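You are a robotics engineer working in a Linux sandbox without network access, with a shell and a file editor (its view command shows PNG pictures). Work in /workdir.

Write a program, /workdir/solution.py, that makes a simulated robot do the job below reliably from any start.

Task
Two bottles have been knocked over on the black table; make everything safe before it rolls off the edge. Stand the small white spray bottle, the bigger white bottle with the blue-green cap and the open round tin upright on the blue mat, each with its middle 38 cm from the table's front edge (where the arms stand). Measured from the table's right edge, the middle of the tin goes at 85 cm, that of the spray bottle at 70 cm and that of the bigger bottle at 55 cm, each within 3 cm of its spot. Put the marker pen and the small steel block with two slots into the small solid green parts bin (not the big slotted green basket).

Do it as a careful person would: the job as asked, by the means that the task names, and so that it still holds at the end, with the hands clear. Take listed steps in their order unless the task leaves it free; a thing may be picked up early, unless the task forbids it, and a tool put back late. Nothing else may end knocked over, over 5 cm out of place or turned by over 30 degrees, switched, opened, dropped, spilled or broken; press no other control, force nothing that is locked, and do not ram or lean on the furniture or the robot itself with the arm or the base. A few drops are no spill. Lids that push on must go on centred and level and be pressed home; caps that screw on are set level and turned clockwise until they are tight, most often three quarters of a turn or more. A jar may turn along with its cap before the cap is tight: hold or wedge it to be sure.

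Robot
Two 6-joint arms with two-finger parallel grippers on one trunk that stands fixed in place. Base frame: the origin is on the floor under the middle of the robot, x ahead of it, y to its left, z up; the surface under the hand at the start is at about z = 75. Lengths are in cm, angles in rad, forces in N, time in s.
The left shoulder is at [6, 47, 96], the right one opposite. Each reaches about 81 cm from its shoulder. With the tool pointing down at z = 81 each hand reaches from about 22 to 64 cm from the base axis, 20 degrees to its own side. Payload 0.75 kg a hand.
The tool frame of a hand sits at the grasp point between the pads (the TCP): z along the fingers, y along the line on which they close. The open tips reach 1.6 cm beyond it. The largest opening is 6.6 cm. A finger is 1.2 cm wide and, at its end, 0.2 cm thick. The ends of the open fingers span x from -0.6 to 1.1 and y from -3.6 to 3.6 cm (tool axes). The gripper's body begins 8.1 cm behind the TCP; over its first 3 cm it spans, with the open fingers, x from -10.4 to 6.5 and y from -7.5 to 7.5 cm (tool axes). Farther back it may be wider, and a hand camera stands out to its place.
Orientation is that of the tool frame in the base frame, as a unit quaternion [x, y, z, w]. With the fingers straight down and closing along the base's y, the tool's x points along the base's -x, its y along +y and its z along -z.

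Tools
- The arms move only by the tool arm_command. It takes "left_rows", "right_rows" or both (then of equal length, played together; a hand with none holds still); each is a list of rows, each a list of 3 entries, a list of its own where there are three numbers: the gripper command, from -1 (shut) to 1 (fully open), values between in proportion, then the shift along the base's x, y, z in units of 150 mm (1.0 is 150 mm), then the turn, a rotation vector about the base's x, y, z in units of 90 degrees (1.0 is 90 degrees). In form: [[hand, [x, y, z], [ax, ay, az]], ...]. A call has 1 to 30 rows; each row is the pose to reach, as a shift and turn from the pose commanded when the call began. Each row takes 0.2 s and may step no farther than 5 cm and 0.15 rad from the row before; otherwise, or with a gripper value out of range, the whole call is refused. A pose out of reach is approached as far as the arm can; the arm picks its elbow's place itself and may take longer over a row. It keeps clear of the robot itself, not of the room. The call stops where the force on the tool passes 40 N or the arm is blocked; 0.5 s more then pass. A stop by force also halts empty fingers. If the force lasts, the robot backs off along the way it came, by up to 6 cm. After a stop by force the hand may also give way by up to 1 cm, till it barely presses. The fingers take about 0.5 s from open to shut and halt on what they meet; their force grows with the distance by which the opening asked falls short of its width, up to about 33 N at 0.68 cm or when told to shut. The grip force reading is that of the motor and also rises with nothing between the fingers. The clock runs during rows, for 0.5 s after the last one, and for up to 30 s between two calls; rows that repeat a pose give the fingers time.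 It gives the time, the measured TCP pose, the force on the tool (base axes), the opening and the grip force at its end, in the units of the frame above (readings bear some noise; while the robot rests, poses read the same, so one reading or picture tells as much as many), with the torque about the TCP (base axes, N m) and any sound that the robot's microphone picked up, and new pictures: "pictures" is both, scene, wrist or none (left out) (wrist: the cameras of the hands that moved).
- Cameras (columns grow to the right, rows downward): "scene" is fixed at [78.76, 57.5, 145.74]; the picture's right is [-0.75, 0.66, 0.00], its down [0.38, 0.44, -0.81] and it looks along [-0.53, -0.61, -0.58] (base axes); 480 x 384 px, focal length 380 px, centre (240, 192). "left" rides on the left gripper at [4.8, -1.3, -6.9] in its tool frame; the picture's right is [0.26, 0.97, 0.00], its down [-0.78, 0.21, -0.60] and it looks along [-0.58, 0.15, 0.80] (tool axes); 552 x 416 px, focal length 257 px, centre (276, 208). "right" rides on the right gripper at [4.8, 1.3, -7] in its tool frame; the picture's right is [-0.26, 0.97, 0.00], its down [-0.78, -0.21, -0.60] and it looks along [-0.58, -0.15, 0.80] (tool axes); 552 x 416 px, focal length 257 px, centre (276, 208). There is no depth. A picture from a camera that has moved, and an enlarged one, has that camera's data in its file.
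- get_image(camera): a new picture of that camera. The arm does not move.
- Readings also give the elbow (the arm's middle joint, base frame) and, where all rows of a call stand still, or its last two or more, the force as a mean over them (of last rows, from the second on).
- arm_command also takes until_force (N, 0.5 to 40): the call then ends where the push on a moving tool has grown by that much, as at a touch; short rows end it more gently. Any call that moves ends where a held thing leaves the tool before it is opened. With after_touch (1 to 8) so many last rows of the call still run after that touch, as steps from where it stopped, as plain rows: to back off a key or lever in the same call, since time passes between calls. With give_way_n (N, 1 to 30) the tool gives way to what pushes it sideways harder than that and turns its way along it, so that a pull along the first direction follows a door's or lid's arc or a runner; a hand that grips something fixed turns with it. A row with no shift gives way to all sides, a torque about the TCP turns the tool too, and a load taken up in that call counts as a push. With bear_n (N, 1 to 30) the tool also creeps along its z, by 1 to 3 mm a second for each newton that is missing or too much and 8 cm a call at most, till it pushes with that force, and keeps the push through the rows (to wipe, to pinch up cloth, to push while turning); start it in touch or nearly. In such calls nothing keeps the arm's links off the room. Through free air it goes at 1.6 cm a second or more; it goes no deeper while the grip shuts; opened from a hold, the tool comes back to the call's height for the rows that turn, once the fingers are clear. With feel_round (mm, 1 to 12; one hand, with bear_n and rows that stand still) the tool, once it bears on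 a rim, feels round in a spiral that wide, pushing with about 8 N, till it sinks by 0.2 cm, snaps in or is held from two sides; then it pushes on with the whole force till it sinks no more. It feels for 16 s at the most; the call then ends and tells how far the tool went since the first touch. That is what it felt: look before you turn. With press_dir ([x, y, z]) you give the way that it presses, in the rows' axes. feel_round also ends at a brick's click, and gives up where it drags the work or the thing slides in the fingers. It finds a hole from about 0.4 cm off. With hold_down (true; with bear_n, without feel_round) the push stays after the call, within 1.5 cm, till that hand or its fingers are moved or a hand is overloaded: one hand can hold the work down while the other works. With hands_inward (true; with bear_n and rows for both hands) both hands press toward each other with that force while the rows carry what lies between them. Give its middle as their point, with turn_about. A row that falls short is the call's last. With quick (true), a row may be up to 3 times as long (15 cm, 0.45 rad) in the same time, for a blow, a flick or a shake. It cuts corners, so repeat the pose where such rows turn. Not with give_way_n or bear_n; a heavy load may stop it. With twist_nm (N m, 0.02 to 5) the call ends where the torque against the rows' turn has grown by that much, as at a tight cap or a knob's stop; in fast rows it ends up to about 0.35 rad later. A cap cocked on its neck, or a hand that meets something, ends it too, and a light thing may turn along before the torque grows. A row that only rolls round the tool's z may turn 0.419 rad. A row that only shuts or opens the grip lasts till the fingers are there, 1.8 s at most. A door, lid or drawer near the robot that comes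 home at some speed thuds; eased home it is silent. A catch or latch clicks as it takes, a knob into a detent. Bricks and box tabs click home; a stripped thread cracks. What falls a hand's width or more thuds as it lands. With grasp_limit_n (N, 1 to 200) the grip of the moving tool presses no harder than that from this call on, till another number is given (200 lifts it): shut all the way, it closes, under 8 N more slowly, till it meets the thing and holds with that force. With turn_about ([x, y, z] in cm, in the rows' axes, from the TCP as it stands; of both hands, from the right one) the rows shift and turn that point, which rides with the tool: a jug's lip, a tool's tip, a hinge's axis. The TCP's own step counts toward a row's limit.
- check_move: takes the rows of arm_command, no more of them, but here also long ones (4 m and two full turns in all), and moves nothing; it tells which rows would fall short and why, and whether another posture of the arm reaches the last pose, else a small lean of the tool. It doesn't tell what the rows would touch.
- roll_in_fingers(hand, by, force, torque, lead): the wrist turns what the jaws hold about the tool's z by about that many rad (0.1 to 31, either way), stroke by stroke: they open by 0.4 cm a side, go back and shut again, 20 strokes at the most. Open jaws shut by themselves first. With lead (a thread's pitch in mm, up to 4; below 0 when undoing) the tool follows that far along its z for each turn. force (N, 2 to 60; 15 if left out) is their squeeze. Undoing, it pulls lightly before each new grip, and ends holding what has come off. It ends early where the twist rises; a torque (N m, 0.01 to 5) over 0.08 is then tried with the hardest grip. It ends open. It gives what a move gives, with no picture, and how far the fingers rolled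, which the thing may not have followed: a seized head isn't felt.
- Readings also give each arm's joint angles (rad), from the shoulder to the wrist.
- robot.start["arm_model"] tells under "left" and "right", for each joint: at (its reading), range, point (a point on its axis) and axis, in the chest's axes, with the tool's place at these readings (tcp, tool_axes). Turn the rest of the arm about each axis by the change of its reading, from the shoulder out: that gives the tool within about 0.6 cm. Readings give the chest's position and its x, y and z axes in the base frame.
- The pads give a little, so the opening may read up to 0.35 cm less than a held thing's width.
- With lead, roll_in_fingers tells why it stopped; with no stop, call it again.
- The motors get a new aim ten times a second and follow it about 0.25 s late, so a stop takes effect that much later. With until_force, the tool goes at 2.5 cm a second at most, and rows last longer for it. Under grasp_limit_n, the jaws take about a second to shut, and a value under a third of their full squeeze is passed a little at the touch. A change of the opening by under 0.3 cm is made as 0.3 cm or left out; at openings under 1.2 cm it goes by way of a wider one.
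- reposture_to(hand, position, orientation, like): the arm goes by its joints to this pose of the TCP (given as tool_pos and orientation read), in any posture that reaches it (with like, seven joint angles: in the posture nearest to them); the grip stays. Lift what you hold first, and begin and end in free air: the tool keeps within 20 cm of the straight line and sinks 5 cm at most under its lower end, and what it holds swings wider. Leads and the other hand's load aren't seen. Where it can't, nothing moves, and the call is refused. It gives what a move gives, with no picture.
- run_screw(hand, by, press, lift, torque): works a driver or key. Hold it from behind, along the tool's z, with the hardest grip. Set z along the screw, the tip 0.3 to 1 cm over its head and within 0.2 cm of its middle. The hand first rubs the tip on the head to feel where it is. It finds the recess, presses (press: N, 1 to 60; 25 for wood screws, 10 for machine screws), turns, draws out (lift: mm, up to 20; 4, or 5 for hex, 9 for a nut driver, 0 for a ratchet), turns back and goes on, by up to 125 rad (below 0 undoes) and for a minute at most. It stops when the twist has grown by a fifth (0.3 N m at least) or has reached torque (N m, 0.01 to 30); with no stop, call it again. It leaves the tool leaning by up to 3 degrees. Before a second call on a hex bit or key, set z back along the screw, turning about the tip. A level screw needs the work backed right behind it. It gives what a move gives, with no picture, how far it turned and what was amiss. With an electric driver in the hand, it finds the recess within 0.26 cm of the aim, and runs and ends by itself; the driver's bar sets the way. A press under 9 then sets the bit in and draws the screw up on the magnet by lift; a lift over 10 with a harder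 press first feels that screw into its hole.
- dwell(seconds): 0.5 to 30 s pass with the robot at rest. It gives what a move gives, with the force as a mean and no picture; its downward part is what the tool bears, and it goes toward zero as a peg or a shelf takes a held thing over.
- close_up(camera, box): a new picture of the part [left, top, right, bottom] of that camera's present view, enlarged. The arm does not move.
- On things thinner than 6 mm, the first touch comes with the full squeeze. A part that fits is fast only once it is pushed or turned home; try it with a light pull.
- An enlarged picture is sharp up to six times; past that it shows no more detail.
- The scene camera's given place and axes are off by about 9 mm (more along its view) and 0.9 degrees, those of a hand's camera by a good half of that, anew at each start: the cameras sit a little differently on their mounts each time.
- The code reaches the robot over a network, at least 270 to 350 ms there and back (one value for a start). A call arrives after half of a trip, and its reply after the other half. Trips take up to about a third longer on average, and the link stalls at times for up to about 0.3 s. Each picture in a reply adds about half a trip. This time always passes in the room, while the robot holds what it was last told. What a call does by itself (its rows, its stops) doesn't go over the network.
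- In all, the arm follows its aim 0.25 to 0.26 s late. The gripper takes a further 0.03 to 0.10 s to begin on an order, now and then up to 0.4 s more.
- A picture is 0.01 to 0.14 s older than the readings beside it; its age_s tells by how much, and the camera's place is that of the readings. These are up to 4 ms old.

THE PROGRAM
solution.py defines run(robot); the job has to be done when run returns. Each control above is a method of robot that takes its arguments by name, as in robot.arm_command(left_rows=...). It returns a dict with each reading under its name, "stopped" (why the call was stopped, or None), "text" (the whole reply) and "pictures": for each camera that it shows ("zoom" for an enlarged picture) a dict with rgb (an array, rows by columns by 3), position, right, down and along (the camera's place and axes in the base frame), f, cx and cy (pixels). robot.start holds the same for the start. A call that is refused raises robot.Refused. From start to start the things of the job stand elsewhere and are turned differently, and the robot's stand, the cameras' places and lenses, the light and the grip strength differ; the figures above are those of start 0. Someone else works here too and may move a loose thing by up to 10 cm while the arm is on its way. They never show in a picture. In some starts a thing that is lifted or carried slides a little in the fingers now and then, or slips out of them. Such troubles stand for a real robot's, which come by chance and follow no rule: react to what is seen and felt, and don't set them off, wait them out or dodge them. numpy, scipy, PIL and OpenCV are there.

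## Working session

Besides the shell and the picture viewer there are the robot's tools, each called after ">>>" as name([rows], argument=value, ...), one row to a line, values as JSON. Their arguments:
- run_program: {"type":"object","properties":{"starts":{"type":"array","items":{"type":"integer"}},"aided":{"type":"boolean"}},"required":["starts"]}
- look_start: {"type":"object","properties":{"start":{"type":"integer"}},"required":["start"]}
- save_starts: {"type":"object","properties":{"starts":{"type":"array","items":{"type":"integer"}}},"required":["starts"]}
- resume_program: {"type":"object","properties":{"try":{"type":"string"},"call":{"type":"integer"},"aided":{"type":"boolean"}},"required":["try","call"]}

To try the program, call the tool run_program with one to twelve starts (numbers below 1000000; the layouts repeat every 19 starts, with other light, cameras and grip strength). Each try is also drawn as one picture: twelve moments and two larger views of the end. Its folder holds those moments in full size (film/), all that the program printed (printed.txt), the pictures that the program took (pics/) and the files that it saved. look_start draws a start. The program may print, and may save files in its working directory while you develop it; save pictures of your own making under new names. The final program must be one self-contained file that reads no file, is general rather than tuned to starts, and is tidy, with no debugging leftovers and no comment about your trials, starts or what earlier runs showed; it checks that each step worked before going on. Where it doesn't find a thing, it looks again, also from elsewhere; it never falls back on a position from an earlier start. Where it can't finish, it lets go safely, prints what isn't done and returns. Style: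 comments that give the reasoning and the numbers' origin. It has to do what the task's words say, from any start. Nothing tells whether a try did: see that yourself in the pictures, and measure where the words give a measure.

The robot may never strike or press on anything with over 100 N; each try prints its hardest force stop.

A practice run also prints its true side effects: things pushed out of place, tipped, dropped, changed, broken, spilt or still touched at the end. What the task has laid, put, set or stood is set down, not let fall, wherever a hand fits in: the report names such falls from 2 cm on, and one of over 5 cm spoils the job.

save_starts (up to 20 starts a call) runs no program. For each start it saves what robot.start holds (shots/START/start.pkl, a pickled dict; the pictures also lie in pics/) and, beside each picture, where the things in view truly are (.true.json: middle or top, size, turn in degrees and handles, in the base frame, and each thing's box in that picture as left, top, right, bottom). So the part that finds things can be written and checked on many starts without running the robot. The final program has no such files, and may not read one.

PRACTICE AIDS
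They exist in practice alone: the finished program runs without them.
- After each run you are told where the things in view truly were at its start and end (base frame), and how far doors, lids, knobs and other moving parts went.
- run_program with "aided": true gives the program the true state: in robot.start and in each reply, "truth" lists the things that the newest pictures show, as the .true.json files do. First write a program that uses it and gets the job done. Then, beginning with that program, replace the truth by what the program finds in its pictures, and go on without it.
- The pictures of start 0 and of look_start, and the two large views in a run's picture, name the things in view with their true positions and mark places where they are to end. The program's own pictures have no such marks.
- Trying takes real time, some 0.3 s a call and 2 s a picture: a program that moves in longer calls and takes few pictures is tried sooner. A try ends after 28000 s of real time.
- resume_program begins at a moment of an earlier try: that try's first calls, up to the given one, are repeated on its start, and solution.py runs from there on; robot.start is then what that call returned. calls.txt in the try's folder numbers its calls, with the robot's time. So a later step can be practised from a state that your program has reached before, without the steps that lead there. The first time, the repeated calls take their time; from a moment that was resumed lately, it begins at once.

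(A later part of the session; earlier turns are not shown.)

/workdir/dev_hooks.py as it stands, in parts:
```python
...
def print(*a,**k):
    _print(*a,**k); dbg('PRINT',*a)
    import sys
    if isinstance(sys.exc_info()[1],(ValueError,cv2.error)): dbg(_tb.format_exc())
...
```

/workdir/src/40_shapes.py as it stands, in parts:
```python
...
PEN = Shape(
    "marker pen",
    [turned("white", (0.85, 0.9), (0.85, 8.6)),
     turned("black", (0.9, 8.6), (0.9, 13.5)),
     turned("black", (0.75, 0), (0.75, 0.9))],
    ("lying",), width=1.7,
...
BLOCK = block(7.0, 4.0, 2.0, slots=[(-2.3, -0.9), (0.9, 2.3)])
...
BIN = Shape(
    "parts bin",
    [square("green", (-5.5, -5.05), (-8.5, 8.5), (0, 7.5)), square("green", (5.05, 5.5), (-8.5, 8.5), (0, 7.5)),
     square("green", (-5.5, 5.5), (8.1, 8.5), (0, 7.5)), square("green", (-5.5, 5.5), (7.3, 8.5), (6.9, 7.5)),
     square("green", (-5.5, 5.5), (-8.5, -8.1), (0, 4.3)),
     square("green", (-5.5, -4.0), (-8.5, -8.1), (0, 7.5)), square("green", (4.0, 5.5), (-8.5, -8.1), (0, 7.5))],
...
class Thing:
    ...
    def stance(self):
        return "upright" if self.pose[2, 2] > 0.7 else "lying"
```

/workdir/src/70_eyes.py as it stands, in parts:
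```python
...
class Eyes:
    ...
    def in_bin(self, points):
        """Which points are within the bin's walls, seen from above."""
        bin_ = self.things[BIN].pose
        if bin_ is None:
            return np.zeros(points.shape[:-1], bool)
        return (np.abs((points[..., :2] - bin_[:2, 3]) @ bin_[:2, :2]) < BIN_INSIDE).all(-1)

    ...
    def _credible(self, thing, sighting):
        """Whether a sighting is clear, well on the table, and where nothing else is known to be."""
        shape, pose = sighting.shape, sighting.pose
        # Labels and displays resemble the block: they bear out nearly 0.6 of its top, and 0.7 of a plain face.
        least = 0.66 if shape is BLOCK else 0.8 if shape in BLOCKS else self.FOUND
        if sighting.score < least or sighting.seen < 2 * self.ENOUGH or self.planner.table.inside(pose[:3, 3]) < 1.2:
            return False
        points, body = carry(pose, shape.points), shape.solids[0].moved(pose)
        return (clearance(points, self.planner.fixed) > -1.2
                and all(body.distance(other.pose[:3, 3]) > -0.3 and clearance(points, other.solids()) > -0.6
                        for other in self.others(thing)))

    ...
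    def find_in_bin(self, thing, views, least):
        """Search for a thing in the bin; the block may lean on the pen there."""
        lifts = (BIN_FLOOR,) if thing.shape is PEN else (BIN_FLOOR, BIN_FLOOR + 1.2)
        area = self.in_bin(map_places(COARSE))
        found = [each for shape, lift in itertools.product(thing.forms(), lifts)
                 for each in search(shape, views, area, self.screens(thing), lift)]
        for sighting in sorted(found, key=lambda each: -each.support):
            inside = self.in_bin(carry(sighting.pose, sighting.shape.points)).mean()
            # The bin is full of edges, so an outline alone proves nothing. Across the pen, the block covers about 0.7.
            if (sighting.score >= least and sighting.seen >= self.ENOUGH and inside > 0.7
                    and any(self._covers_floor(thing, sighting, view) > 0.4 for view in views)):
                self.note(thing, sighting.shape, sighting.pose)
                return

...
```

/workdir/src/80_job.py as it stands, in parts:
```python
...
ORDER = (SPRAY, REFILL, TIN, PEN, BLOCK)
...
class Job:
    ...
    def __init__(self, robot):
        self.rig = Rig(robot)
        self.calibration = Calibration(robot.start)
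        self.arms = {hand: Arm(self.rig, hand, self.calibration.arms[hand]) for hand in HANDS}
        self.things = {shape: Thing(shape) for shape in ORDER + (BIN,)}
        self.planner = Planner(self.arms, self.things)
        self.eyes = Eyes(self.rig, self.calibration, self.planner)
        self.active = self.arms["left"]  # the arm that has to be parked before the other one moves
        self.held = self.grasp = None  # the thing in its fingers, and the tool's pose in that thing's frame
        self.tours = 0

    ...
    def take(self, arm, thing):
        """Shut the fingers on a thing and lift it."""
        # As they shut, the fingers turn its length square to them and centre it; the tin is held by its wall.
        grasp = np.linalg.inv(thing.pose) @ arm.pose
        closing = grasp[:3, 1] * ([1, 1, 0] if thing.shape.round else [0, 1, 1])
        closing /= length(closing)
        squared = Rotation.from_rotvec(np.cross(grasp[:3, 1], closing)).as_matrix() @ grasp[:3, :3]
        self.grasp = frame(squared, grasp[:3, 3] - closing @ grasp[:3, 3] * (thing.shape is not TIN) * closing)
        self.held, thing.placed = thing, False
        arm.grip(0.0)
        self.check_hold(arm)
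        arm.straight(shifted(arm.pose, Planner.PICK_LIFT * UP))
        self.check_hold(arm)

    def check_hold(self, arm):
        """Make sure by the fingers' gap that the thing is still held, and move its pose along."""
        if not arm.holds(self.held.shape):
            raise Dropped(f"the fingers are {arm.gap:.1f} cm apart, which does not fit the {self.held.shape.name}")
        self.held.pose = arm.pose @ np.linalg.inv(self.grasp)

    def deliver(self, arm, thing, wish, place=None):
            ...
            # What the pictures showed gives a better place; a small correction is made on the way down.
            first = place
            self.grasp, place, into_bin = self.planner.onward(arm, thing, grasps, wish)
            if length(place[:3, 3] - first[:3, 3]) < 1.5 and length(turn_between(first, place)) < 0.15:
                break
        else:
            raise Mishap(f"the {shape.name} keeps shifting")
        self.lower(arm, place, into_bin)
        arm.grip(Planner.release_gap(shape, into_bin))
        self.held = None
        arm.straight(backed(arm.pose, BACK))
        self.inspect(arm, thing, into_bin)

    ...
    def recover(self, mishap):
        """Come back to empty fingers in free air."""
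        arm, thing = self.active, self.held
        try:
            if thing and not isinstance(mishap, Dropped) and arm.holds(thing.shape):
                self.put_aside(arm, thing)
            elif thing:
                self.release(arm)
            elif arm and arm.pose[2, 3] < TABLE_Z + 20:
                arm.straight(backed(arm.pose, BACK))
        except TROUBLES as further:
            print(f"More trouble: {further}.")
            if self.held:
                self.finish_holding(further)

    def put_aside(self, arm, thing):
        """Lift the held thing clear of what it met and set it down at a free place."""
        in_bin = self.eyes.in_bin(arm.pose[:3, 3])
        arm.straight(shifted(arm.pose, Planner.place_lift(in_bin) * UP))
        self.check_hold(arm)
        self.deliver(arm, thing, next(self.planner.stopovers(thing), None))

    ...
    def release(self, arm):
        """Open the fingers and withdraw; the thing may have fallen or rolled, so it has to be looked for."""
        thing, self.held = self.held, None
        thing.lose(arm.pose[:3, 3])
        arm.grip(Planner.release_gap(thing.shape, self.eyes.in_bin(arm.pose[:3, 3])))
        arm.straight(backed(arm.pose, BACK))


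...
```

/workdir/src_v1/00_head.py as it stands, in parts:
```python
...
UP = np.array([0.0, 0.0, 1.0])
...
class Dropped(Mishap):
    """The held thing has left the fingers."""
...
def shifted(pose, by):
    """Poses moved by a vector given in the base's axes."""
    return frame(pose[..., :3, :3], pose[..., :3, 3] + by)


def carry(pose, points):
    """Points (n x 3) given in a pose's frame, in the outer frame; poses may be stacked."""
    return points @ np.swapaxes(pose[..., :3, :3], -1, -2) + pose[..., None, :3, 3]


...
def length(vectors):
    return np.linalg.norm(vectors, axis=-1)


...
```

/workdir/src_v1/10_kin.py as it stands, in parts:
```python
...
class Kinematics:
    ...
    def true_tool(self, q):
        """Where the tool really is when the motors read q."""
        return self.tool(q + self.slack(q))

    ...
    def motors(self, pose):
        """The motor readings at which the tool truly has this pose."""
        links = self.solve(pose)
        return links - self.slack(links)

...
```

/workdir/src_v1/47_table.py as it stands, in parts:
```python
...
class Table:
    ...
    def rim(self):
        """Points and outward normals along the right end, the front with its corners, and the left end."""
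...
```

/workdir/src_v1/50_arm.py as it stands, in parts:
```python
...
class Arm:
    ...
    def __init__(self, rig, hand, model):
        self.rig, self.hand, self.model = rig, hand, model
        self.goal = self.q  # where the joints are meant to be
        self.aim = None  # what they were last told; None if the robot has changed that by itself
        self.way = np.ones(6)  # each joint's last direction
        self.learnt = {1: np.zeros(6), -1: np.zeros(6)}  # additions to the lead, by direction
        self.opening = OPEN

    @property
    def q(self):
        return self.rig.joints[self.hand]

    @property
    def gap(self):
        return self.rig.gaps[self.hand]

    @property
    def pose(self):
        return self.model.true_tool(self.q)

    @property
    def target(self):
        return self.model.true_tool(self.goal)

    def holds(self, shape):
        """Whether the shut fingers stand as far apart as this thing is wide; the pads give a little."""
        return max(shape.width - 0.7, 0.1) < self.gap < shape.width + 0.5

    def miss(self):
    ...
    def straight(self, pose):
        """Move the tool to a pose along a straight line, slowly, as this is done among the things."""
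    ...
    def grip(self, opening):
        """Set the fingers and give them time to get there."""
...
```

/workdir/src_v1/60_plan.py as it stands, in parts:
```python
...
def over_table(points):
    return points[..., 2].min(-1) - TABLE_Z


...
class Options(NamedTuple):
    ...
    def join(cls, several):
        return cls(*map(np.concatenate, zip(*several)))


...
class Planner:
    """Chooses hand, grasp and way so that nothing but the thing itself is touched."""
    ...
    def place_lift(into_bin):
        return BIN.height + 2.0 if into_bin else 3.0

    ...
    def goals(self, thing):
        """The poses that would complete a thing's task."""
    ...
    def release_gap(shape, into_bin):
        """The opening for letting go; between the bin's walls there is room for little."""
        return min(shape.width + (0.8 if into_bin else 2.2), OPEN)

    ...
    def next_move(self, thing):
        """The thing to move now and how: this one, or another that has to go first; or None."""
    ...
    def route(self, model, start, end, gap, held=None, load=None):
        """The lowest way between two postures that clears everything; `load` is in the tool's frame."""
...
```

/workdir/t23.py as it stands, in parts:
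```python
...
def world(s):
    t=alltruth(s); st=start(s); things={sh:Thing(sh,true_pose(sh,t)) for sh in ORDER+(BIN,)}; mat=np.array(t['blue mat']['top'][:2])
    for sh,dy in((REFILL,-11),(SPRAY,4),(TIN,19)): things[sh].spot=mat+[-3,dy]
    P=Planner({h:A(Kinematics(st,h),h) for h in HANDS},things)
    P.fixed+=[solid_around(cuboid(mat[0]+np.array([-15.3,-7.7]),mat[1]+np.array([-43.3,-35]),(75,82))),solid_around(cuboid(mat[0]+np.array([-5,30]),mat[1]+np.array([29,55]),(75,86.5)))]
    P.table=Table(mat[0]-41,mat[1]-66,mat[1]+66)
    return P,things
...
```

```bash
cd /workdir && grep -rh "Trouble\|More trouble\|stuck" --include=printed.txt . | sed 's/[0-9]\+\.[0-9]*/N/g' | sort | uniq -c | sort -rn | head -30
```

```text
     16 Trouble: practice.
     11 Trouble: the left hand is N cm off its way.
      4 Trouble: there is no place to set the marker pen down.
      4 More trouble: there is no place to set the marker pen down.
      3 Trouble: the left arm stopped: stopped in row 5 (left hand): the held thing left the tool; the commanded pose is now the measured one.
      3 More trouble: a straight move is out of the right arm's range.
      2 Trouble: the right arm stopped: stopped in row 3 (right hand): the held thing left the tool; the commanded pose is now the measured one.
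      2 Trouble: the right arm stopped: stopped in row 3 (right hand): the force on the tool passed its limit at 40 N (the readings are from after the stop); the commanded pose is now the measured one.
      1 Trouble: there is no place to set the spray bottle down.
      1 Trouble: the right hand is N cm off its way.
      1 Trouble: the right arm stopped: stopped in row 7 (right hand): the held thing left the tool; the commanded pose is now the measured one.
      1 Trouble: the right arm stopped: stopped in row 4 (right hand): the force on the tool passed its limit at 40 N (the readings are from after the stop); the commanded pose is now the measured one.
      1 Trouble: the right arm stopped: stopped in row 17 (right hand): the held thing left the tool; the commanded pose is now the measured one.
      1 Trouble: the right arm stopped: stopped in row 10 (right hand): the held thing left the tool; the commanded pose is now the measured one.
      1 Trouble: the right arm stopped: stopped in row 1 (right hand): the force on the tool passed its limit at 40 N (the readings are from after the stop); the commanded pose is now the measured one.
      1 Trouble: the left arm stopped: stopped in row 6 (left hand): the held thing left the tool; the commanded pose is now the measured one.
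      1 Trouble: the left arm stopped: stopped in row 3 (left hand): the held thing left the tool; the commanded pose is now the measured one.
      1 Trouble: the fingers are N cm apart, which does not fit the steel block.
      1 Trouble: the fingers are N cm apart, which does not fit the bigger bottle.
      1 Trouble: the bin has been moved.
      1 More trouble: there is no place to set the spray bottle down.
```

```bash
cd /workdir && grep -r "fingers are" --include=printed.txt . ; cat t23.py; cat dev_hooks.py; cat build.py lint.py; ls runs/021_start202; head -60 runs/021_start202/calls.txt | cut -c1-200
```

```text
./runs/017_start47/printed.txt:Trouble: the fingers are 3.0 cm apart, which does not fit the steel block.
./runs/026_start310/printed.txt:Trouble: the fingers are 5.0 cm apart, which does not fit the bigger bottle.
from dev import *
import multiprocessing as mp
class A:
    def __init__(s,m,h): s.model=m; s.hand=h
def world(s):
    t=alltruth(s); st=start(s); things={sh:Thing(sh,true_pose(sh,t)) for sh in ORDER+(BIN,)}; mat=np.array(t['blue mat']['top'][:2])
    for sh,dy in((REFILL,-11),(SPRAY,4),(TIN,19)): things[sh].spot=mat+[-3,dy]
    P=Planner({h:A(Kinematics(st,h),h) for h in HANDS},things)
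    P.fixed+=[solid_around(cuboid(mat[0]+np.array([-15.3,-7.7]),mat[1]+np.array([-43.3,-35]),(75,82))),solid_around(cuboid(mat[0]+np.array([-5,30]),mat[1]+np.array([29,55]),(75,86.5)))]
    P.table=Table(mat[0]-41,mat[1]-66,mat[1]+66)
    return P,things
def disturb(P,th,rng,kind):
    for _ in range(200):
        if kind=='move':
            a=rng.uniform(0,6.28); xy=th.pose[:2,3]+rng.uniform(6,10)*np.array([np.cos(a),np.sin(a)]); stance=th.stance(); yaw=np.radians(yaw_of(th.pose))+rng.normal(0,.05)
        else:
            g=P.goals(th)[0][:2,3]; xy=th.pose[:2,3]+rng.uniform(0,1)*(g-th.pose[:2,3])+rng.normal(0,4,2); stance=th.shape.stances[-1]; yaw=rng.uniform(0,6.28)
        pose=th.shape.resting(stance,*xy,yaw); pts=carry(pose,th.shape.points)
        if clearance(pts,P.obstacles(th))>(1.0 if kind=='move' else .2) and P.table.inside(pts).min()>0 and (length(xy-P.things[BIN].pose[:2,3])>7 or th.shape is BIN):
            th.pose=pose; return True
def one(seed):
    rng=np.random.default_rng(seed); s=seed%19; P,things=world(s); out=[]; t0=time.time()
    kind=('move','drop')[rng.integers(2)]; who=(ORDER+(BIN,))[rng.integers(6 if kind=='move' else 5)]; done=False
    if seed>=1000: kind='move'; who=(PEN,BLOCK,BLOCK,REFILL,SPRAY,TIN)[rng.integers(6)]
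    when=rng.integers(ORDER.index(who)+1) if seed>=1000 else 9
    if seed==107: done=True; P,things=world(12); things[BLOCK].pose=BLOCK.resting('upright',56.9,-7.2,np.radians(-81)); things[SPRAY].pose=SPRAY.resting('upright',61.6,4.2); things[SPRAY].placed=True
    last=None; worst=0
    for n in range(14):
        r=None
        if not done and (who is BIN or all(things[x].placed for x in ORDER[:min(when,ORDER.index(who))])):
            done=True; disturb(P,things[who],rng,kind); out.append(f'<{kind} {who.name[:6]} {things[who].pose[:2,3].round()} {yaw_of(things[who].pose):.0f}>')
        for sh in ORDER:
            if not things[sh].placed:
                r=P.next_move(things[sh])
                if r: break
                out.append('none:'+sh.name[:3])
        if not r: break
        o,p=r; p.grasp=np.linalg.inv(o.pose)@p.pick; into=p.stopover is None and o.spot is None; m=P.arms[p.hand].model; worst=max(worst,p.cost)
        try:
            home=Job.survey_posture(P.arms[p.hand],0)
            if last and last[0]!=p.hand: P.route(P.arms[last[0]].model,last[1],Job.survey_posture(P.arms[last[0]],0),OPEN)
            P.route(m,last[1] if last and last[0]==p.hand else home,m.motors(backed(p.pick,BACK)),OPEN)
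            a,b=m.motors(shifted(p.pick,3.5*UP)),m.motors(shifted(p.place,P.place_lift(into)*UP))
            P.route(m,a,b,o.shape.width,o,carry(np.linalg.inv(p.grasp),o.shape.points))
        except Mishap: out.append('NOROUTE')
        last=p.hand,m.motors(backed(p.place,BACK))
        o.pose=p.stopover if p.stopover is not None else P.goals(o)[0]; o.placed=into or o.spot is not None and length(o.pose[:2,3]-o.spot)<1 and o.stance()=='upright'
        out.append(o.shape.name[:3]+p.hand[0].upper()+'%.0f'%p.cost+('' if o.placed else '*'))
    ok=all(things[sh].placed for sh in ORDER) and 'NOROUTE' not in out
    return ok,worst,f'{seed} L{s} '+' '.join(out)+f' {time.time()-t0:.0f}s'
if __name__=='__main__':
    a,b=map(int,sys.argv[1:3]); bad=0
    with mp.Pool(2) as p:
        for ok,w,l in p.imap(one,range(a,b)):
            bad+=not ok
            if not ok or w>9 or b-a<5: print('OK  ' if ok else 'FAIL',l,flush=True)
    print('failed',bad,'of',b-a)

# ======================================================================= development hooks
import pickle as _pickle, time as _time, traceback as _tb, inspect as _inspect
_LOG=[]; _OUT=open('dbg.txt','w'); _JOB=[None]; _CLOCK=[0]
np.set_printoptions(precision=2,suppress=True,linewidth=220)
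def dbg(*a): _print(f'{_CLOCK[0]:6.1f}',*a,file=_OUT,flush=True)
_call=Rig.call
def _c(self,control,**k):
    r=_call(self,control,**k); _CLOCK[0]=r.get('clock',_CLOCK[0]); j=_JOB[0]
    if r.get('stopped'): dbg('STOPPED',r['stopped'])
    odd=[l for l in r.get('text','').splitlines() if l.strip() and not l.startswith(('left_','right_','chest','clock','left joints','right joints','stops so far'))]
    if control=='reposture_to': dbg('ANCHOR')
    if odd and not r.get('pictures'): dbg('TEXT',control,odd)
    e={a:b for a,b in r.items() if a!='text'}; tag=control
    if r.get('pictures'):
        names=[f.function for f in _inspect.stack(0)]
        tag=('zoom' if control=='close_up' else 'survey') if 'survey' in names else next(n for n in names if n in('check','watch','locate','approach','deliver','lower','inspect'))
        e['belief']={sh.name:(t.pose,t.placed) for sh,t in j.things.items()}; e['held']=j.held and j.held.shape.name; e['grasp']=j.grasp; e['current']=getattr(j,'current',None)
        dbg('  PIC',sum(len(x.get('pictures',())) for _,x in _LOG),tag,list(r['pictures']))
    _LOG.append((tag,e)); return r
Rig.call=_c
_play=Arm._play
def _p(self,aims,**k):
    try: _play(self,aims,**k)
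    finally:
        r=_LOG[-1][1]
        dbg('     ',self.hand[0],len(aims),'at',self.pose[:3,3],'miss',self.miss(),'gap',self.gap,'F',r.get(self.hand+'_force'),'cmd',(self.model.tool(self.aim)-self.model.tool(self.q))[:3,3] if self.aim is not None else None,'way',''.join('+' if w>0 else '-' for w in self.way),'L',(1000*np.where(self.way>0,self.learnt[1],self.learnt[-1])).round().astype(int))
Arm._play=_p
_move=Job.move
def _m(self,thing,plan):
    self.current=thing.shape.name
    dbg('MOVE',thing.shape.name,thing.pose[:3,3],thing.stance(),plan.hand,'cost %.1f t%.0f open %.1f'%(plan.cost,np.degrees(np.arccos(-(np.linalg.inv(thing.pose)@plan.pick)[2,2])),plan.opening),'stop',None if plan.stopover is None else plan.stopover[:3,3]); _move(self,thing,plan)
Job.move=_m
_lower=Job.lower
def _l(self,arm,place,*a):
    dbg('LOWER'); r=_lower(self,arm,place,*a); dbg('TOUCH at',(arm.pose-place)[:3,3]); return r
Job.lower=_l
_bf=Eyes._best_fit
def _b(self,thing,pose,others,views,**k):
    f=_bf(self,thing,pose,others,views,**k)
    if f.seen: dbg('    fit','HAND' if k else '',thing.shape.name,views[0].camera,'%.2f/%d'%(f.score,f.seen),(f.pose-pose)[:3,3],'%.0f deg'%np.degrees(length(turn_between(pose,f.pose))))
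    return f
Eyes._best_fit=_b
_search=search
def search(shape,views,*a):
    F=_search(shape,views,*a); dbg('    search',shape.name,len(views),*['%.2f/%d%s'%(f.score,f.seen,np.round(f.pose[:3,3],1)) for i,f in enumerate(F) if all(length((f.pose-g.pose)[:3,3])>1 for g in F[:i])][:3]); return F
_note=Eyes.note
def _n(self,thing,shape,pose): _note(self,thing,shape,pose); dbg('NOTE',thing.shape.name,thing.shape.height,pose[:3,3],thing.stance(),'placed',thing.placed,thing.spot)
Eyes.note=_n
_print=print
def print(*a,**k):
    _print(*a,**k); dbg('PRINT',*a)
    import sys
    if isinstance(sys.exc_info()[1],(ValueError,cv2.error)): dbg(_tb.format_exc())
def run(robot):
    _LOG.append(('start',robot.start)); _JOB[0]=j=Job(robot); t=_time.process_time()
    try: j.run()
    except Exception: dbg(_tb.format_exc()); raise
    finally:
        dbg('END cpu',_time.process_time()-t); _pickle.dump(_LOG,open('log.pkl','wb')); _pickle.dump(j.calibration.values,open('values.pkl','wb'))
import sys,glob
s=''.join(open(f).read() for f in sorted(glob.glob('/workdir/src/*.py')))
mode=sys.argv[1]
if mode!='final': s+=f'\nAIDED={mode=="aided"}\n'+open('/workdir/dev_hooks.py').read()
open('/workdir/solution.py','w').write(s); compile(s,'solution.py','exec')
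import ast,sys,re,collections
src=open('solution.py').read(); t=ast.parse(src)
for i,l in enumerate(src.splitlines(),1):
    if len(l)>120: print('long',i,len(l),l.strip()[:70])
    if l!=l.rstrip(): print('trailing',i)
loads=collections.Counter()
for n in ast.walk(t):
    if isinstance(n,ast.Name) and isinstance(n.ctx,ast.Load): loads[n.id]+=1
    if isinstance(n,ast.Attribute) and isinstance(n.ctx,ast.Load): loads[n.attr]+=1
for n in ast.walk(t):
    if isinstance(n,(ast.FunctionDef,ast.ClassDef)) and not loads[n.name] and not n.name.startswith('__'): print('unused def',n.name)
    if isinstance(n,ast.Attribute) and isinstance(n.ctx,ast.Store) and not loads[n.attr]: print('unused attr',n.attr)
    if isinstance(n,(ast.Import,ast.ImportFrom)):
        for a in n.names:
            if not loads[a.asname or a.name]: print('unused import',a.name)
    if isinstance(n,ast.Name) and isinstance(n.ctx,ast.Store) and not loads[n.id] and n.id!='_': print('unused name',n.id,n.lineno)
    if isinstance(n,ast.FunctionDef):
        L={x.id for x in ast.walk(n) if isinstance(x,ast.Name) and isinstance(x.ctx,ast.Load)}
        for a in n.args.args:
            if a.arg not in L and a.arg!='self': print('unused arg',n.name,a.arg)
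        for x in ast.walk(n):
            if isinstance(x,ast.Name) and isinstance(x.ctx,ast.Store) and x.id not in L and x.id!='_': print('unused local',n.name,x.id)
# defaults never overridden
calls=collections.defaultdict(list)
for n in ast.walk(t):
    if isinstance(n,ast.Call): calls[getattr(n.func,'id',getattr(n.func,'attr',None))].append(n)
for n in ast.walk(t):
    if isinstance(n,ast.FunctionDef) and n.args.defaults:
        args=[a.arg for a in n.args.args if a.arg!='self']
        for k,a in list(enumerate(args))[-len(n.args.defaults):]:
            if not any(len(c.args)>k or any(isinstance(x,ast.Starred) for x in c.args) or any(w.arg in(a,None) for w in c.keywords) for c in calls[n.name]): print('default never overridden',n.name,a)
print(len(src.splitlines()),'lines')
calls.txt
film
film.png
pics
printed.txt
solution.py
1 0.9 s reposture_to
2 5.5 s arm_command
3 6.6 s reposture_to
4 10.4 s arm_command
5 10.7 s get_image
6 14.3 s arm_command
7 14.7 s get_image
8 17.0 s arm_command
9 17.3 s get_image
10 21.7 s arm_command
11 22.0 s get_image
12 25.7 s arm_command
13 26.1 s get_image
14 30.9 s arm_command
15 31.2 s get_image
16 38.2 s arm_command
17 40.7 s arm_command
18 41.0 s get_image
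19 43.4 s arm_command
20 43.7 s get_image
21 47.7 s arm_command
22 48.8 s arm_command
23 49.1 s get_image
24 52.7 s arm_command
25 53.0 s get_image
26 55.2 s arm_command
27 55.5 s get_image
28 60.1 s arm_command
29 60.4 s get_image
30 64.1 s arm_command
31 64.4 s get_image
32 69.2 s arm_command
33 69.5 s get_image
34 76.6 s arm_command
35 79.0 s arm_command
36 79.3 s get_image
37 81.7 s arm_command
38 82.1 s get_image
39 86.1 s arm_command
40 86.4 s close_up
41 86.9 s close_up
42 87.4 s close_up
43 107.2 s close_up
44 116.4 s arm_command
45 117.6 s arm_command
46 119.2 s arm_command
47 119.6 s get_image
48 121.3 s arm_command
49 121.7 s get_image
50 122.2 s close_up
51 123.8 s arm_command
52 124.2 s get_image
53 124.7 s close_up
54 126.3 s arm_command
55 126.6 s get_image
56 127.1 s close_up
57 129.3 s arm_command
58 131.3 s arm_command
59 134.6 s arm_command
60 135.6 s arm_command
```

```bash
cd /workdir && grep -h -A2 "PRACTICE DROP" runs/02[56]*/dbg.txt | grep -o "gap [-0-9.]*" | sort | uniq -c; grep -h -B1 -A3 "left the tool" runs/*/dbg.txt | grep -o "STOPPED\|gap [-0-9.]*" | tr '\n' ' '; echo; grep -B12 -A12 "fingers are" runs/017_start47/dbg.txt | cut -c1-170; grep -B14 -A3 "fingers are" runs/026_start310/dbg.txt | cut -c1-170
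```

```text
     11 gap 0.0
      1 gap 1.33
      1 gap 2.2
      1 gap 2.32
      1 gap 2.48
      1 gap 4.01
gap 3.94 STOPPED gap 0.0 gap 1.49 gap 1.49 gap 4.2 STOPPED gap 2.55 gap 6.54 gap 6.54 gap 3.94 STOPPED gap 0.0 gap 6.2 gap 6.2 gap 4.06 STOPPED gap 0.0 gap 6.61 gap 6.61 gap 5.38 STOPPED gap 2.61 gap 6.6 gap 6.6 gap 3.96 STOPPED gap 0.0 gap 4.79 gap 4.79 gap 1.95 STOPPED gap 0.0 gap 4.19 gap 4.19 
 416.8     fit  parts bin right 0.56/9 [-0.14 -0.23  0.  ] 4 deg
 418.9       r 3 at [32.44 -7.26 83.04] miss [-0.05  0.02  0.19] gap 6.16 F [2.9, 4.2, 6.2] cmd [0.06 0.13 0.03] way ++++-- L [-3 -1  0  1  0  0]
 418.9   PIC 84 approach ['right']
 418.9     fit  steel block right 0.83/60 [0.01 0.04 0.  ] 0 deg
 421.0       r 3 at [32.45 -7.3  79.87] miss [-0.05 -0.06  0.02] gap 6.16 F [2.0, 1.7, 5.3] cmd [0.06 0.22 0.19] way ++++-- L [-3 -1  0  1  0  0]
 421.0   PIC 85 approach ['right']
 421.0     fit  steel block right 0.85/59 [ 0. -0.  0.] 0 deg
 423.0       r 3 at [32.55 -7.15 76.87] miss [0.05 0.1  0.02] gap 6.16 F [3.0, 4.7, 4.7] cmd [-0.02  0.07  0.2 ] way ++++-- L [-3 -1  0  1  0  0]
 423.0   PIC 86 approach ['right']
 423.0     fit  steel block right 0.85/53 [ 0.03 -0.   -0.  ] 0 deg
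 425.0       r 2 at [32.47 -7.16 76.75] miss [-0.04  0.09 -0.1 ] gap 3.95 F [3.5, 6.2, 7.5] cmd [0.06 0.09 0.32] way ++++-- L [-3 -1  0  1  0  0]
 426.4       r 3 at [32.49 -6.97 80.42] miss [0.02 0.19 0.16] gap 3.0 F [-3.2, -3.0, -9.1] cmd [0.57 0.84 2.59] way +--++- L [-3 -7 -2  1  0  0]
 426.4 PRINT Trouble: the fingers are 3.0 cm apart, which does not fit the steel block.
 428.1       r 2 at [32.62 -7.01 80.56] miss [0.15 0.15 0.31] gap 6.16 F [0.2, -0.2, -7.0] cmd [0.44 0.87 2.45] way +--++- L [-3 -7 -2  1  0  0]
 430.5       r 8 at [32.67 -7.01 89.86] miss [0.04 0.08 0.29] gap 6.16 F [-2.7, -2.2, -9.4] cmd [0.36 0.4  2.51] way ---++- L [ 0 -7 -2  1  0  0]
 430.5   PIC 87 watch ['zoom']
 430.5     fit  spray bottle scene 0.84/45 [-0.1  -0.05 -0.  ] 0 deg
 430.5     fit  bigger bottle scene 0.79/65 [ 0.35  0.53 -0.  ] 0 deg
 430.5     fit  tin scene 0.72/89 [0.03 0.03 0.  ] 0 deg
 430.5     fit  parts bin scene 0.84/139 [-0.14 -0.21 -0.  ] 1 deg
 433.2       r 5 at [ 28.21  -9.34 102.31] miss [ 0.2  -0.14  0.31] gap 6.16 F [0.0, -1.5, -9.4] cmd [-0.2   0.04  2.14] way +---++ L [-3 -7 -2  0  0 -3]
 434.4       r 2 at [ 28.12  -9.31 102.4 ] miss [ 0.11 -0.11  0.4 ] gap 6.55 F [-1.0, -0.7, -8.4] cmd [-0.1   0.01  2.05] way +---++ L [-3 -7 -2  0  0 -3]
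 434.4   PIC 88 locate ['right']
 434.4   PIC 89 locate ['zoom']
 437.5       r 6 at [ 26.37 -16.44 100.25] miss [ 0.13 -0.05  0.4 ] gap 6.55 F [7.4, 12.7, 5.0] cmd [-0.05 -0.12  0.92] way --+--- L [ 0 -7  0  0  0  0]
 168.7   PIC 36 approach ['right']
 168.7     fit  bigger bottle right 0.90/80 [-0.02  0.04  0.  ] 0 deg
 170.8       r 3 at [ 46.98 -24.05  80.83] miss [-0.02  0.12  0.02] gap 6.6 F [4.6, 2.0, 5.5] cmd [0.05 0.11 0.17] way ++++-- L [0 0 0 0 0 0]
 170.8   PIC 37 approach ['right']
 170.8     fit  bigger bottle right 0.87/83 [-0.07  0.1   0.  ] 0 deg
 172.9       r 3 at [ 46.16 -24.1   77.77] miss [-0.05 -0.04 -0.13] gap 6.6 F [-2.4, -3.1, 3.9] cmd [0.09 0.27 0.32] way ++++-- L [0 0 0 0 0 0]
 172.9   PIC 38 approach ['right']
 172.9     fit  bigger bottle right 0.86/73 [-0.18  0.18 -0.  ] 0 deg
 175.1       r 2 at [ 45.98 -24.04  77.55] miss [-0.23  0.01 -0.35] gap 5.28 F [-7.8, -3.6, 3.0] cmd [0.27 0.21 0.54] way ++++-- L [0 0 0 0 0 0]
 176.6       r 3 at [ 45.87 -23.98  80.59] miss [-0.11  0.06 -0.46] gap 5.28 F [-0.2, -0.3, -10.6] cmd [0.85 0.53 2.77] way +--+++ L [0 0 0 0 0 0]
 182.1       r 23 at [56.37 -7.15 84.96] miss [-0.14  0.16 -0.53] gap 5.02 F [-6.9, -8.4, 3.9] cmd [0.3  0.43 1.4 ] way ++---+ L [0 0 0 0 0 0]
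 183.8       r 4 at [56.41 -7.1  85.05] miss [-0.11  0.21 -0.45] gap 5.02 F [-5.3, -6.9, -2.2] cmd [0.45 0.41 2.7 ] way +----+ L [-2  0  2 -3  4 -5]
 185.5       r 4 at [56.32 -7.21 84.88] miss [-0.2   0.09 -0.62] gap 5.02 F [8.1, 9.3, -6.3] cmd [0.44 0.19 2.73] way +-+--+ L [-3 -4  0 -6  9 -3]
 187.2       r 4 at [56.42 -7.33 85.18] miss [-0.1  -0.02 -0.31] gap 5.02 F [8.8, 10.6, -6.2] cmd [0.45 0.25 2.8 ] way +-+--+ L [-5 -9 -1 -7 12 -4]
 187.2 PRINT Trouble: the fingers are 5.0 cm apart, which does not fit the bigger bottle.
 188.6 TEXT arm_command ['heard: thud']
 188.6       r 2 at [56.4  -7.34 85.2 ] miss [-0.11 -0.03 -0.3 ] gap 6.6 F [7.9, 10.3, -7.9] cmd [0.46 0.26 2.78] way +-+--+ L [-5 -9 -1 -7 12 -4]
 191.8       r 11 at [47.67 -7.47 86.97] miss [ 0.13 -0.1   0.19] gap 6.6 F [4.4, 6.1, -2.0] cmd [0.09 0.18 1.56] way +-++++ L [-5 -9 -1  0  0 -4]
```

```bash
cd /workdir && cp -r src src_v2 && python - <<'E'
import re
def sub(f,a,b):
    s=open(f).read(); assert s.count(a)==1,(f,a,s.count(a)); open(f,'w').write(s.replace(a,b))
sub('src/50_arm.py','''    def holds(self, shape):
        """Whether the shut fingers stand as far apart as this thing is wide; the pads give a little."""
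        return max(shape.width - 0.7, 0.1) < self.gap < shape.width + 0.5
''','''    @property
    def empty(self):
        """Whether the fingers have shut on nothing; even the tin's thin wall keeps them 0.2 cm apart."""
        return self.gap < 0.1

    def spans(self, shape):
        """Whether the shut fingers stand as far apart as this thing is wide; the pads and thin plastic give."""
        return not self.empty and 0.8 * shape.width - 0.4 < self.gap < shape.width + 0.5
''')
f='src/80_job.py'
sub(f,'''        arm.grip(0.0)
        self.check_hold(arm)
        arm.straight(shifted(arm.pose, Planner.PICK_LIFT * UP))
''','''        arm.grip(0.0)
        if not arm.spans(thing.shape):
            raise Dropped(f"the fingers are {arm.gap:.1f} cm apart, which does not fit the {thing.shape.name}")
        arm.straight(shifted(arm.pose, Planner.PICK_LIFT * UP))
''')
sub(f,'''        if not arm.holds(self.held.shape):
            raise Dropped(f"the fingers are {arm.gap:.1f} cm apart, which does not fit the {self.held.shape.name}")
''','''        if not arm.spans(self.held.shape):
            arm.grip(0.0)  # they may still be shutting, or hold it by a narrower part
        if arm.empty:
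            raise Dropped(f"the {self.held.shape.name} has slipped out of the fingers")
''')
sub(f,'''        arm.grip(Planner.release_gap(shape, into_bin))
        self.held = None
''','''        self.held = None
        arm.grip(Planner.release_gap(shape, into_bin))
''')
sub(f,'''            if thing and not isinstance(mishap, Dropped) and arm.holds(thing.shape):
                self.put_aside(arm, thing)
            elif thing:
                self.release(arm)
''','''            if thing and isinstance(mishap, Dropped):
                self.release(arm)
            elif thing:
                self.put_aside(arm, thing)
''')
sub(f,'''        in_bin = self.eyes.in_bin(arm.pose[:3, 3])
        arm.straight(shifted(arm.pose, Planner.place_lift(in_bin) * UP))
        self.check_hold(arm)
''','''        self.check_hold(arm)
        arm.straight(shifted(arm.pose, Planner.place_lift(self.eyes.in_bin(arm.pose[:3, 3])) * UP))
        self.check_hold(arm)
''')
sub(f,"for shape in ORDER + (BIN,)}","for shape in (BIN,) + ORDER}")
f='src/70_eyes.py'
sub(f,'''they bear out nearly 0.6 of its top, and 0.7 of a plain face.
        least = 0.66 if shape is BLOCK else 0.8 if''','''they bear out nearly 0.6 of its top, and 0.8 of a plain face.
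        least = 0.66 if shape is BLOCK else 0.85 if''')
sub(f,'''        found = [each for shape, lift in itertools.product(thing.forms(), lifts)
''','''        # A form as high as the bin would be mistaken for a block that lies on the rim.
        forms = [shape for shape in thing.forms() if shape is PEN or shape.height < BIN.height - 2]
        found = [each for shape, lift in itertools.product(forms, lifts)
''')
E
grep -n "holds" src/*.py dev*.py | head; cat dev.py | head -60
```

```text
src/10_kin.py:8:    The motors' readings are not the links' true angles. `errors` holds what the calibration
src/30_cal.py:52:    `values` holds, for each arm, the twelve errors of its joints and its camera's shift and turn
src/50_arm.py:115:            # Far out, raising the shoulder takes 4 to 5 cm of lead; once it is there, friction holds it with less.
import sys,pickle,time,glob,os,json
for _f in sorted(glob.glob('/workdir/src/*.py')): exec(compile(open(_f).read(),_f,'exec'))
np.set_printoptions(precision=2,suppress=True,linewidth=200)
from dev_common import truth,start
def load(path):
    L=pickle.load(open(path,'rb')); V=[]; q={}; g={}; st=L[0][1]
    for tag,r in L:
        for h in HANDS:
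            if h+'_joint angles' in r: q[h]=np.array(r[h+'_joint angles'])[JOINTS]; g[h]=r[h+'_finger_gap']
        for k,p in r.get('pictures',{}).items():
            v=View(p,'scene' if k=='zoom' else k,dict(q),dict(g)); v.tag=tag; V.append(v)
    return st,V
def sheet(ims,name,cols=5,w=400):
    ims=[cv2.resize(i,(w,w*3//4),interpolation=cv2.INTER_AREA) for i in ims]
    while len(ims)%cols: ims.append(ims[0]*0)
    cv2.imwrite(f'/workdir/view/{name}.png',np.vstack([np.hstack(ims[i:i+cols]) for i in range(0,len(ims),cols)])[:,:,::-1])
def calibrated(run):
    f=f'/workdir/runs/{run}/cal2.pkl'
    st,V=load(f'/workdir/runs/{run}/log.pkl'); C=Calibration(st)
    S=[v for v in V if v.tag in('start','survey','zoom')]
    if os.path.exists(f): C.values,P=pickle.load(open(f,'rb'))
    else:
        C.fit(S); P=[v.pose for v in S]; pickle.dump((C.values,P),open(f,'wb'))
    for v in V: C.place(v)
    for v,p in zip(S,P): v.pose=p
    return st,V,C
def alltruth(s):
    t={}
    for k in (s%19+19,s%19): t.update(truth(k))
    return t
def crop(v,c,half,size=160):
    c=np.array(c,float); d=v.depth(c)
    if d<3: return None
    p=v.project(c); k=half*v.f/d*2/size
    if not sample(v.free,p[None])[0]: return None
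    M=np.array([[k,0,p[0]-k*size/2],[0,k,p[1]-k*size/2]])
    return cv2.warpAffine(v.rgb,M,(size,size),flags=cv2.INTER_CUBIC|cv2.WARP_INVERSE_MAP)
NAMES={SPRAY:'white spray bottle',REFILL:'refill bottle',TIN:'cream tin',PEN:'marker pen',BLOCK:'gauge block',BIN:'green spare bin'}
def true_pose(shape,t):
    e=t.get(NAMES[shape])
    if e is None: return None
    c=np.array(e['centre']); yaw=np.radians(e['yaw'])
    if shape is PEN: return shape.resting('lying',*c[:2],yaw)
    if shape in(SPRAY,REFILL) and e['tilt']>45:
        top=np.array(t['spray button' if shape is SPRAY else 'refill cap']['centre']); d=top-c; d[2]=0; d/=length(d)
        m=c+d*(1.5 if shape is SPRAY else .2); return shape.resting('lying',*m[:2],np.arctan2(d[1],d[0]))
    return shape.resting('upright',*c[:2],yaw)
def yaw_of(P): return np.degrees(np.arctan2(*(P[1::-1,0] if P[2,2]>.7 else P[1::-1,2])))
def draw(v,shape,pose,im=None,screens=(),col=(255,0,255)):
    im=v.rgb.copy() if im is None else im
    for c,p,n in outline(v,shape,pose,screens):
        for a,b in zip(v.project(p),n): cv2.line(im,tuple(a.round().astype(int)),tuple((a+3*b).round().astype(int)),col,1)
    return im
RUNS=sorted(os.path.basename(os.path.dirname(f)) for f in glob.glob('/workdir/runs/00[6-9]*/log.pkl')+glob.glob('/workdir/runs/010*/log.pkl'))
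def sno(run): return int(run.split('start')[1])
def replay(run):
    """views with the run's own calibration, and the log entry of each"""
    st,V=load(f'/workdir/runs/{run}/log.pkl'); C=Calibration(st); C.values=pickle.load(open(f'/workdir/runs/{run}/values.pkl','rb'))
    L=[r for t,r in pickle.load(open(f'/workdir/runs/{run}/log.pkl','rb')) for k in r.get('pictures',{})]
    for v,r in zip(V,L): C.place(v); v.log=r
```

```bash
cd /workdir && cat > t34.py <<'E'
from t23 import *
def one(s):
    P,things=world(s); out=[]
    for n in range(14):
        r=None
        for sh in ORDER:
            if not things[sh].placed:
                r=P.next_move(things[sh])
                if r: break
        if not r: break
        o,p=r; p.grasp=np.linalg.inv(o.pose)@p.pick; into=p.stopover is None and o.spot is None; m=P.arms[p.hand].model
        a,b=m.motors(shifted(p.pick,3.5*UP)),m.motors(shifted(p.place,P.place_lift(into)*UP))
        load=carry(np.linalg.inv(p.grasp),o.shape.points); t0=time.time()
        path=P.route(m,a,b,o.shape.width,o,load); dt=time.time()-t0
        T=m.true_tool(path); pts=carry(T,load); h=over_table(pts); d=length(np.diff(pts.mean(1),axis=0)); mid=pts.mean(1)
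        o.pose=p.stopover if p.stopover is not None else P.goals(o)[0]; o.placed=into or o.spot is not None and length(o.pose[:2,3]-o.spot)<1 and o.stance()=='upright'
        out.append('%s%s%s h%4.1f d%3.0f x%2.0f %.1fs|'%(o.shape.name[:3],p.hand[0].upper(),' ' if o.placed else '*',h.max(),d.sum(),mid[:,0].max(),dt))
    return f'L{s:2d} '+' '.join(out)
if __name__=='__main__':
    with mp.Pool(2) as p:
        for l in p.imap(one,range(19)): print(l,flush=True)
E
python build.py dev && time python t34.py
```

```text
L 0 sprL* h 3.5 d  9 x47 0.0s| sprL  h 9.8 d 46 x58 0.1s| bigR  h 3.5 d 19 x56 0.0s| tinL  h 4.3 d 24 x56 0.0s| marR  h10.4 d 38 x33 0.1s| steR  h11.2 d 32 x31 0.1s|
L 1 sprL  h 3.5 d 20 x56 0.0s| bigL  h 3.5 d 19 x56 0.0s| tinL  h 4.0 d 22 x56 0.0s| marL* h 6.1 d 33 x42 0.0s| marR  h10.2 d 38 x32 0.0s| steR  h11.2 d 46 x40 0.0s|
L 2 sprL  h 6.2 d 26 x51 0.0s| bigL  h 3.5 d 19 x51 0.0s| tinL  h 4.1 d 25 x51 0.0s| marL* h 3.4 d 10 x32 0.0s| marR  h10.4 d 45 x35 0.0s| steR  h11.0 d 43 x40 0.0s|
L 3 sprL  h 9.1 d 33 x51 0.1s| bigL  h 6.2 d 25 x51 0.0s| tinL  h 3.9 d 23 x51 0.0s| marR  h11.1 d 49 x39 0.0s| steR  h10.5 d 33 x41 0.1s|
L 4 sprL  h 3.5 d 19 x56 0.0s| bigR  h 6.2 d 25 x56 0.0s| tinL  h 4.4 d 26 x56 0.0s| marL* h 6.0 d 26 x40 0.0s| marR  h10.0 d 42 x35 0.1s| steR  h10.2 d 38 x40 0.0s|
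L 5 sprL  h 3.5 d 20 x56 0.0s| bigR  h 6.2 d 25 x56 0.0s| tinL  h 4.8 d 28 x56 0.0s| marR  h19.4 d 69 x47 0.3s| steR  h11.4 d 42 x47 0.1s|
L 6 sprL  h 3.5 d 19 x56 0.0s| bigR  h 9.3 d 42 x58 0.1s| tinL  h 3.6 d 26 x56 0.0s| marR  h10.8 d 53 x42 0.0s| steR  h10.2 d 39 x38 0.0s|
L 7 sprL  h 6.2 d 26 x61 0.0s| bigR  h 3.5 d 19 x61 0.0s| tinL  h 3.6 d 24 x61 0.0s| marL* h 3.4 d 10 x40 0.0s| marR  h10.1 d 52 x42 0.0s| steR  h10.1 d 40 x37 0.1s|
L 8 sprL  h 3.5 d 19 x56 0.0s| bigL  h 3.5 d 19 x56 0.0s| tinL  h 5.0 d 29 x56 0.0s| marL* h 3.4 d 18 x38 0.0s| marR  h10.5 d 50 x37 0.0s| steR  h10.6 d 42 x36 0.1s|
L 9 sprL* h 6.0 d 28 x48 0.0s| sprL  h11.8 d 51 x57 0.1s| bigR  h 3.5 d 19 x56 0.0s| tinL  h 4.3 d 27 x56 0.0s| marL* h 3.5 d 13 x38 0.0s| marR  h10.4 d 37 x32 0.1s| steR  h10.2 d 25 x33 0.1s|
L10 sprL  h10.4 d 49 x64 0.1s| bigR  h 3.5 d 19 x61 0.0s| tinL  h 4.2 d 24 x61 0.0s| marR  h12.1 d 73 x48 0.2s| steR  h10.4 d 48 x43 0.0s|
L11 sprL  h 3.5 d 19 x56 0.0s| bigR  h 3.5 d 19 x56 0.0s| tinL  h 4.7 d 27 x56 0.0s| marL* h 3.4 d 17 x37 0.0s| marR  h10.2 d 39 x35 0.0s| steR  h11.6 d 35 x32 0.1s|
L12 sprL  h 6.3 d 26 x61 0.0s| steR* h 5.9 d 26 x51 0.0s| bigR  h 6.1 d 24 x61 0.0s| tinL  h 3.6 d 25 x61 0.0s| marL* h 3.4 d 14 x44 0.0s| marR  h10.3 d 45 x39 0.1s| steR  h10.1 d 34 x36 0.1s|
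L13 sprL  h 3.5 d 19 x61 0.0s| bigL  h 3.5 d 19 x61 0.0s| tinL  h 4.1 d 23 x61 0.0s| marL* h 6.0 d 23 x40 0.0s| marR  h10.1 d 28 x32 0.1s| steL* h 3.5 d 14 x31 0.0s| steR  h10.1 d 27 x32 0.1s|
L14 sprL  h 3.5 d 19 x61 0.0s| bigR  h 3.5 d 19 x61 0.0s| tinL  h 4.2 d 24 x61 0.0s| marL* h 3.4 d 20 x42 0.0s| marR  h11.1 d 55 x40 0.1s| steR  h10.3 d 32 x46 0.1s|
L15 sprL  h 6.2 d 26 x61 0.0s| bigR  h 6.1 d 24 x61 0.0s| tinL  h 3.6 d 26 x61 0.0s| marR  h10.2 d 43 x45 0.1s| steR  h11.4 d 35 x38 0.1s|
L16 sprL  h11.7 d 38 x52 0.1s| bigL  h 6.2 d 25 x51 0.0s| tinL  h 4.1 d 24 x51 0.0s| marR  h10.8 d 43 x35 0.0s| steR  h11.7 d 40 x42 0.2s|
L17 sprL  h 3.5 d 19 x56 0.0s| bigR  h 6.2 d 25 x56 0.0s| tinL  h 5.2 d 30 x56 0.0s| marL* h 3.4 d 16 x37 0.0s| marR  h10.0 d 43 x36 0.0s| steR  h10.3 d 36 x37 0.1s|
L18 tinL  h 6.3 d 35 x52 0.0s| sprL  h 9.3 d 39 x51 0.1s| bigR  h 3.5 d 18 x51 0.0s| marR  h10.0 d 30 x33 0.0s| steR  h10.1 d 27 x33 0.1s|
real	0m39.791s
user	1m11.479s
sys	0m4.675s
```

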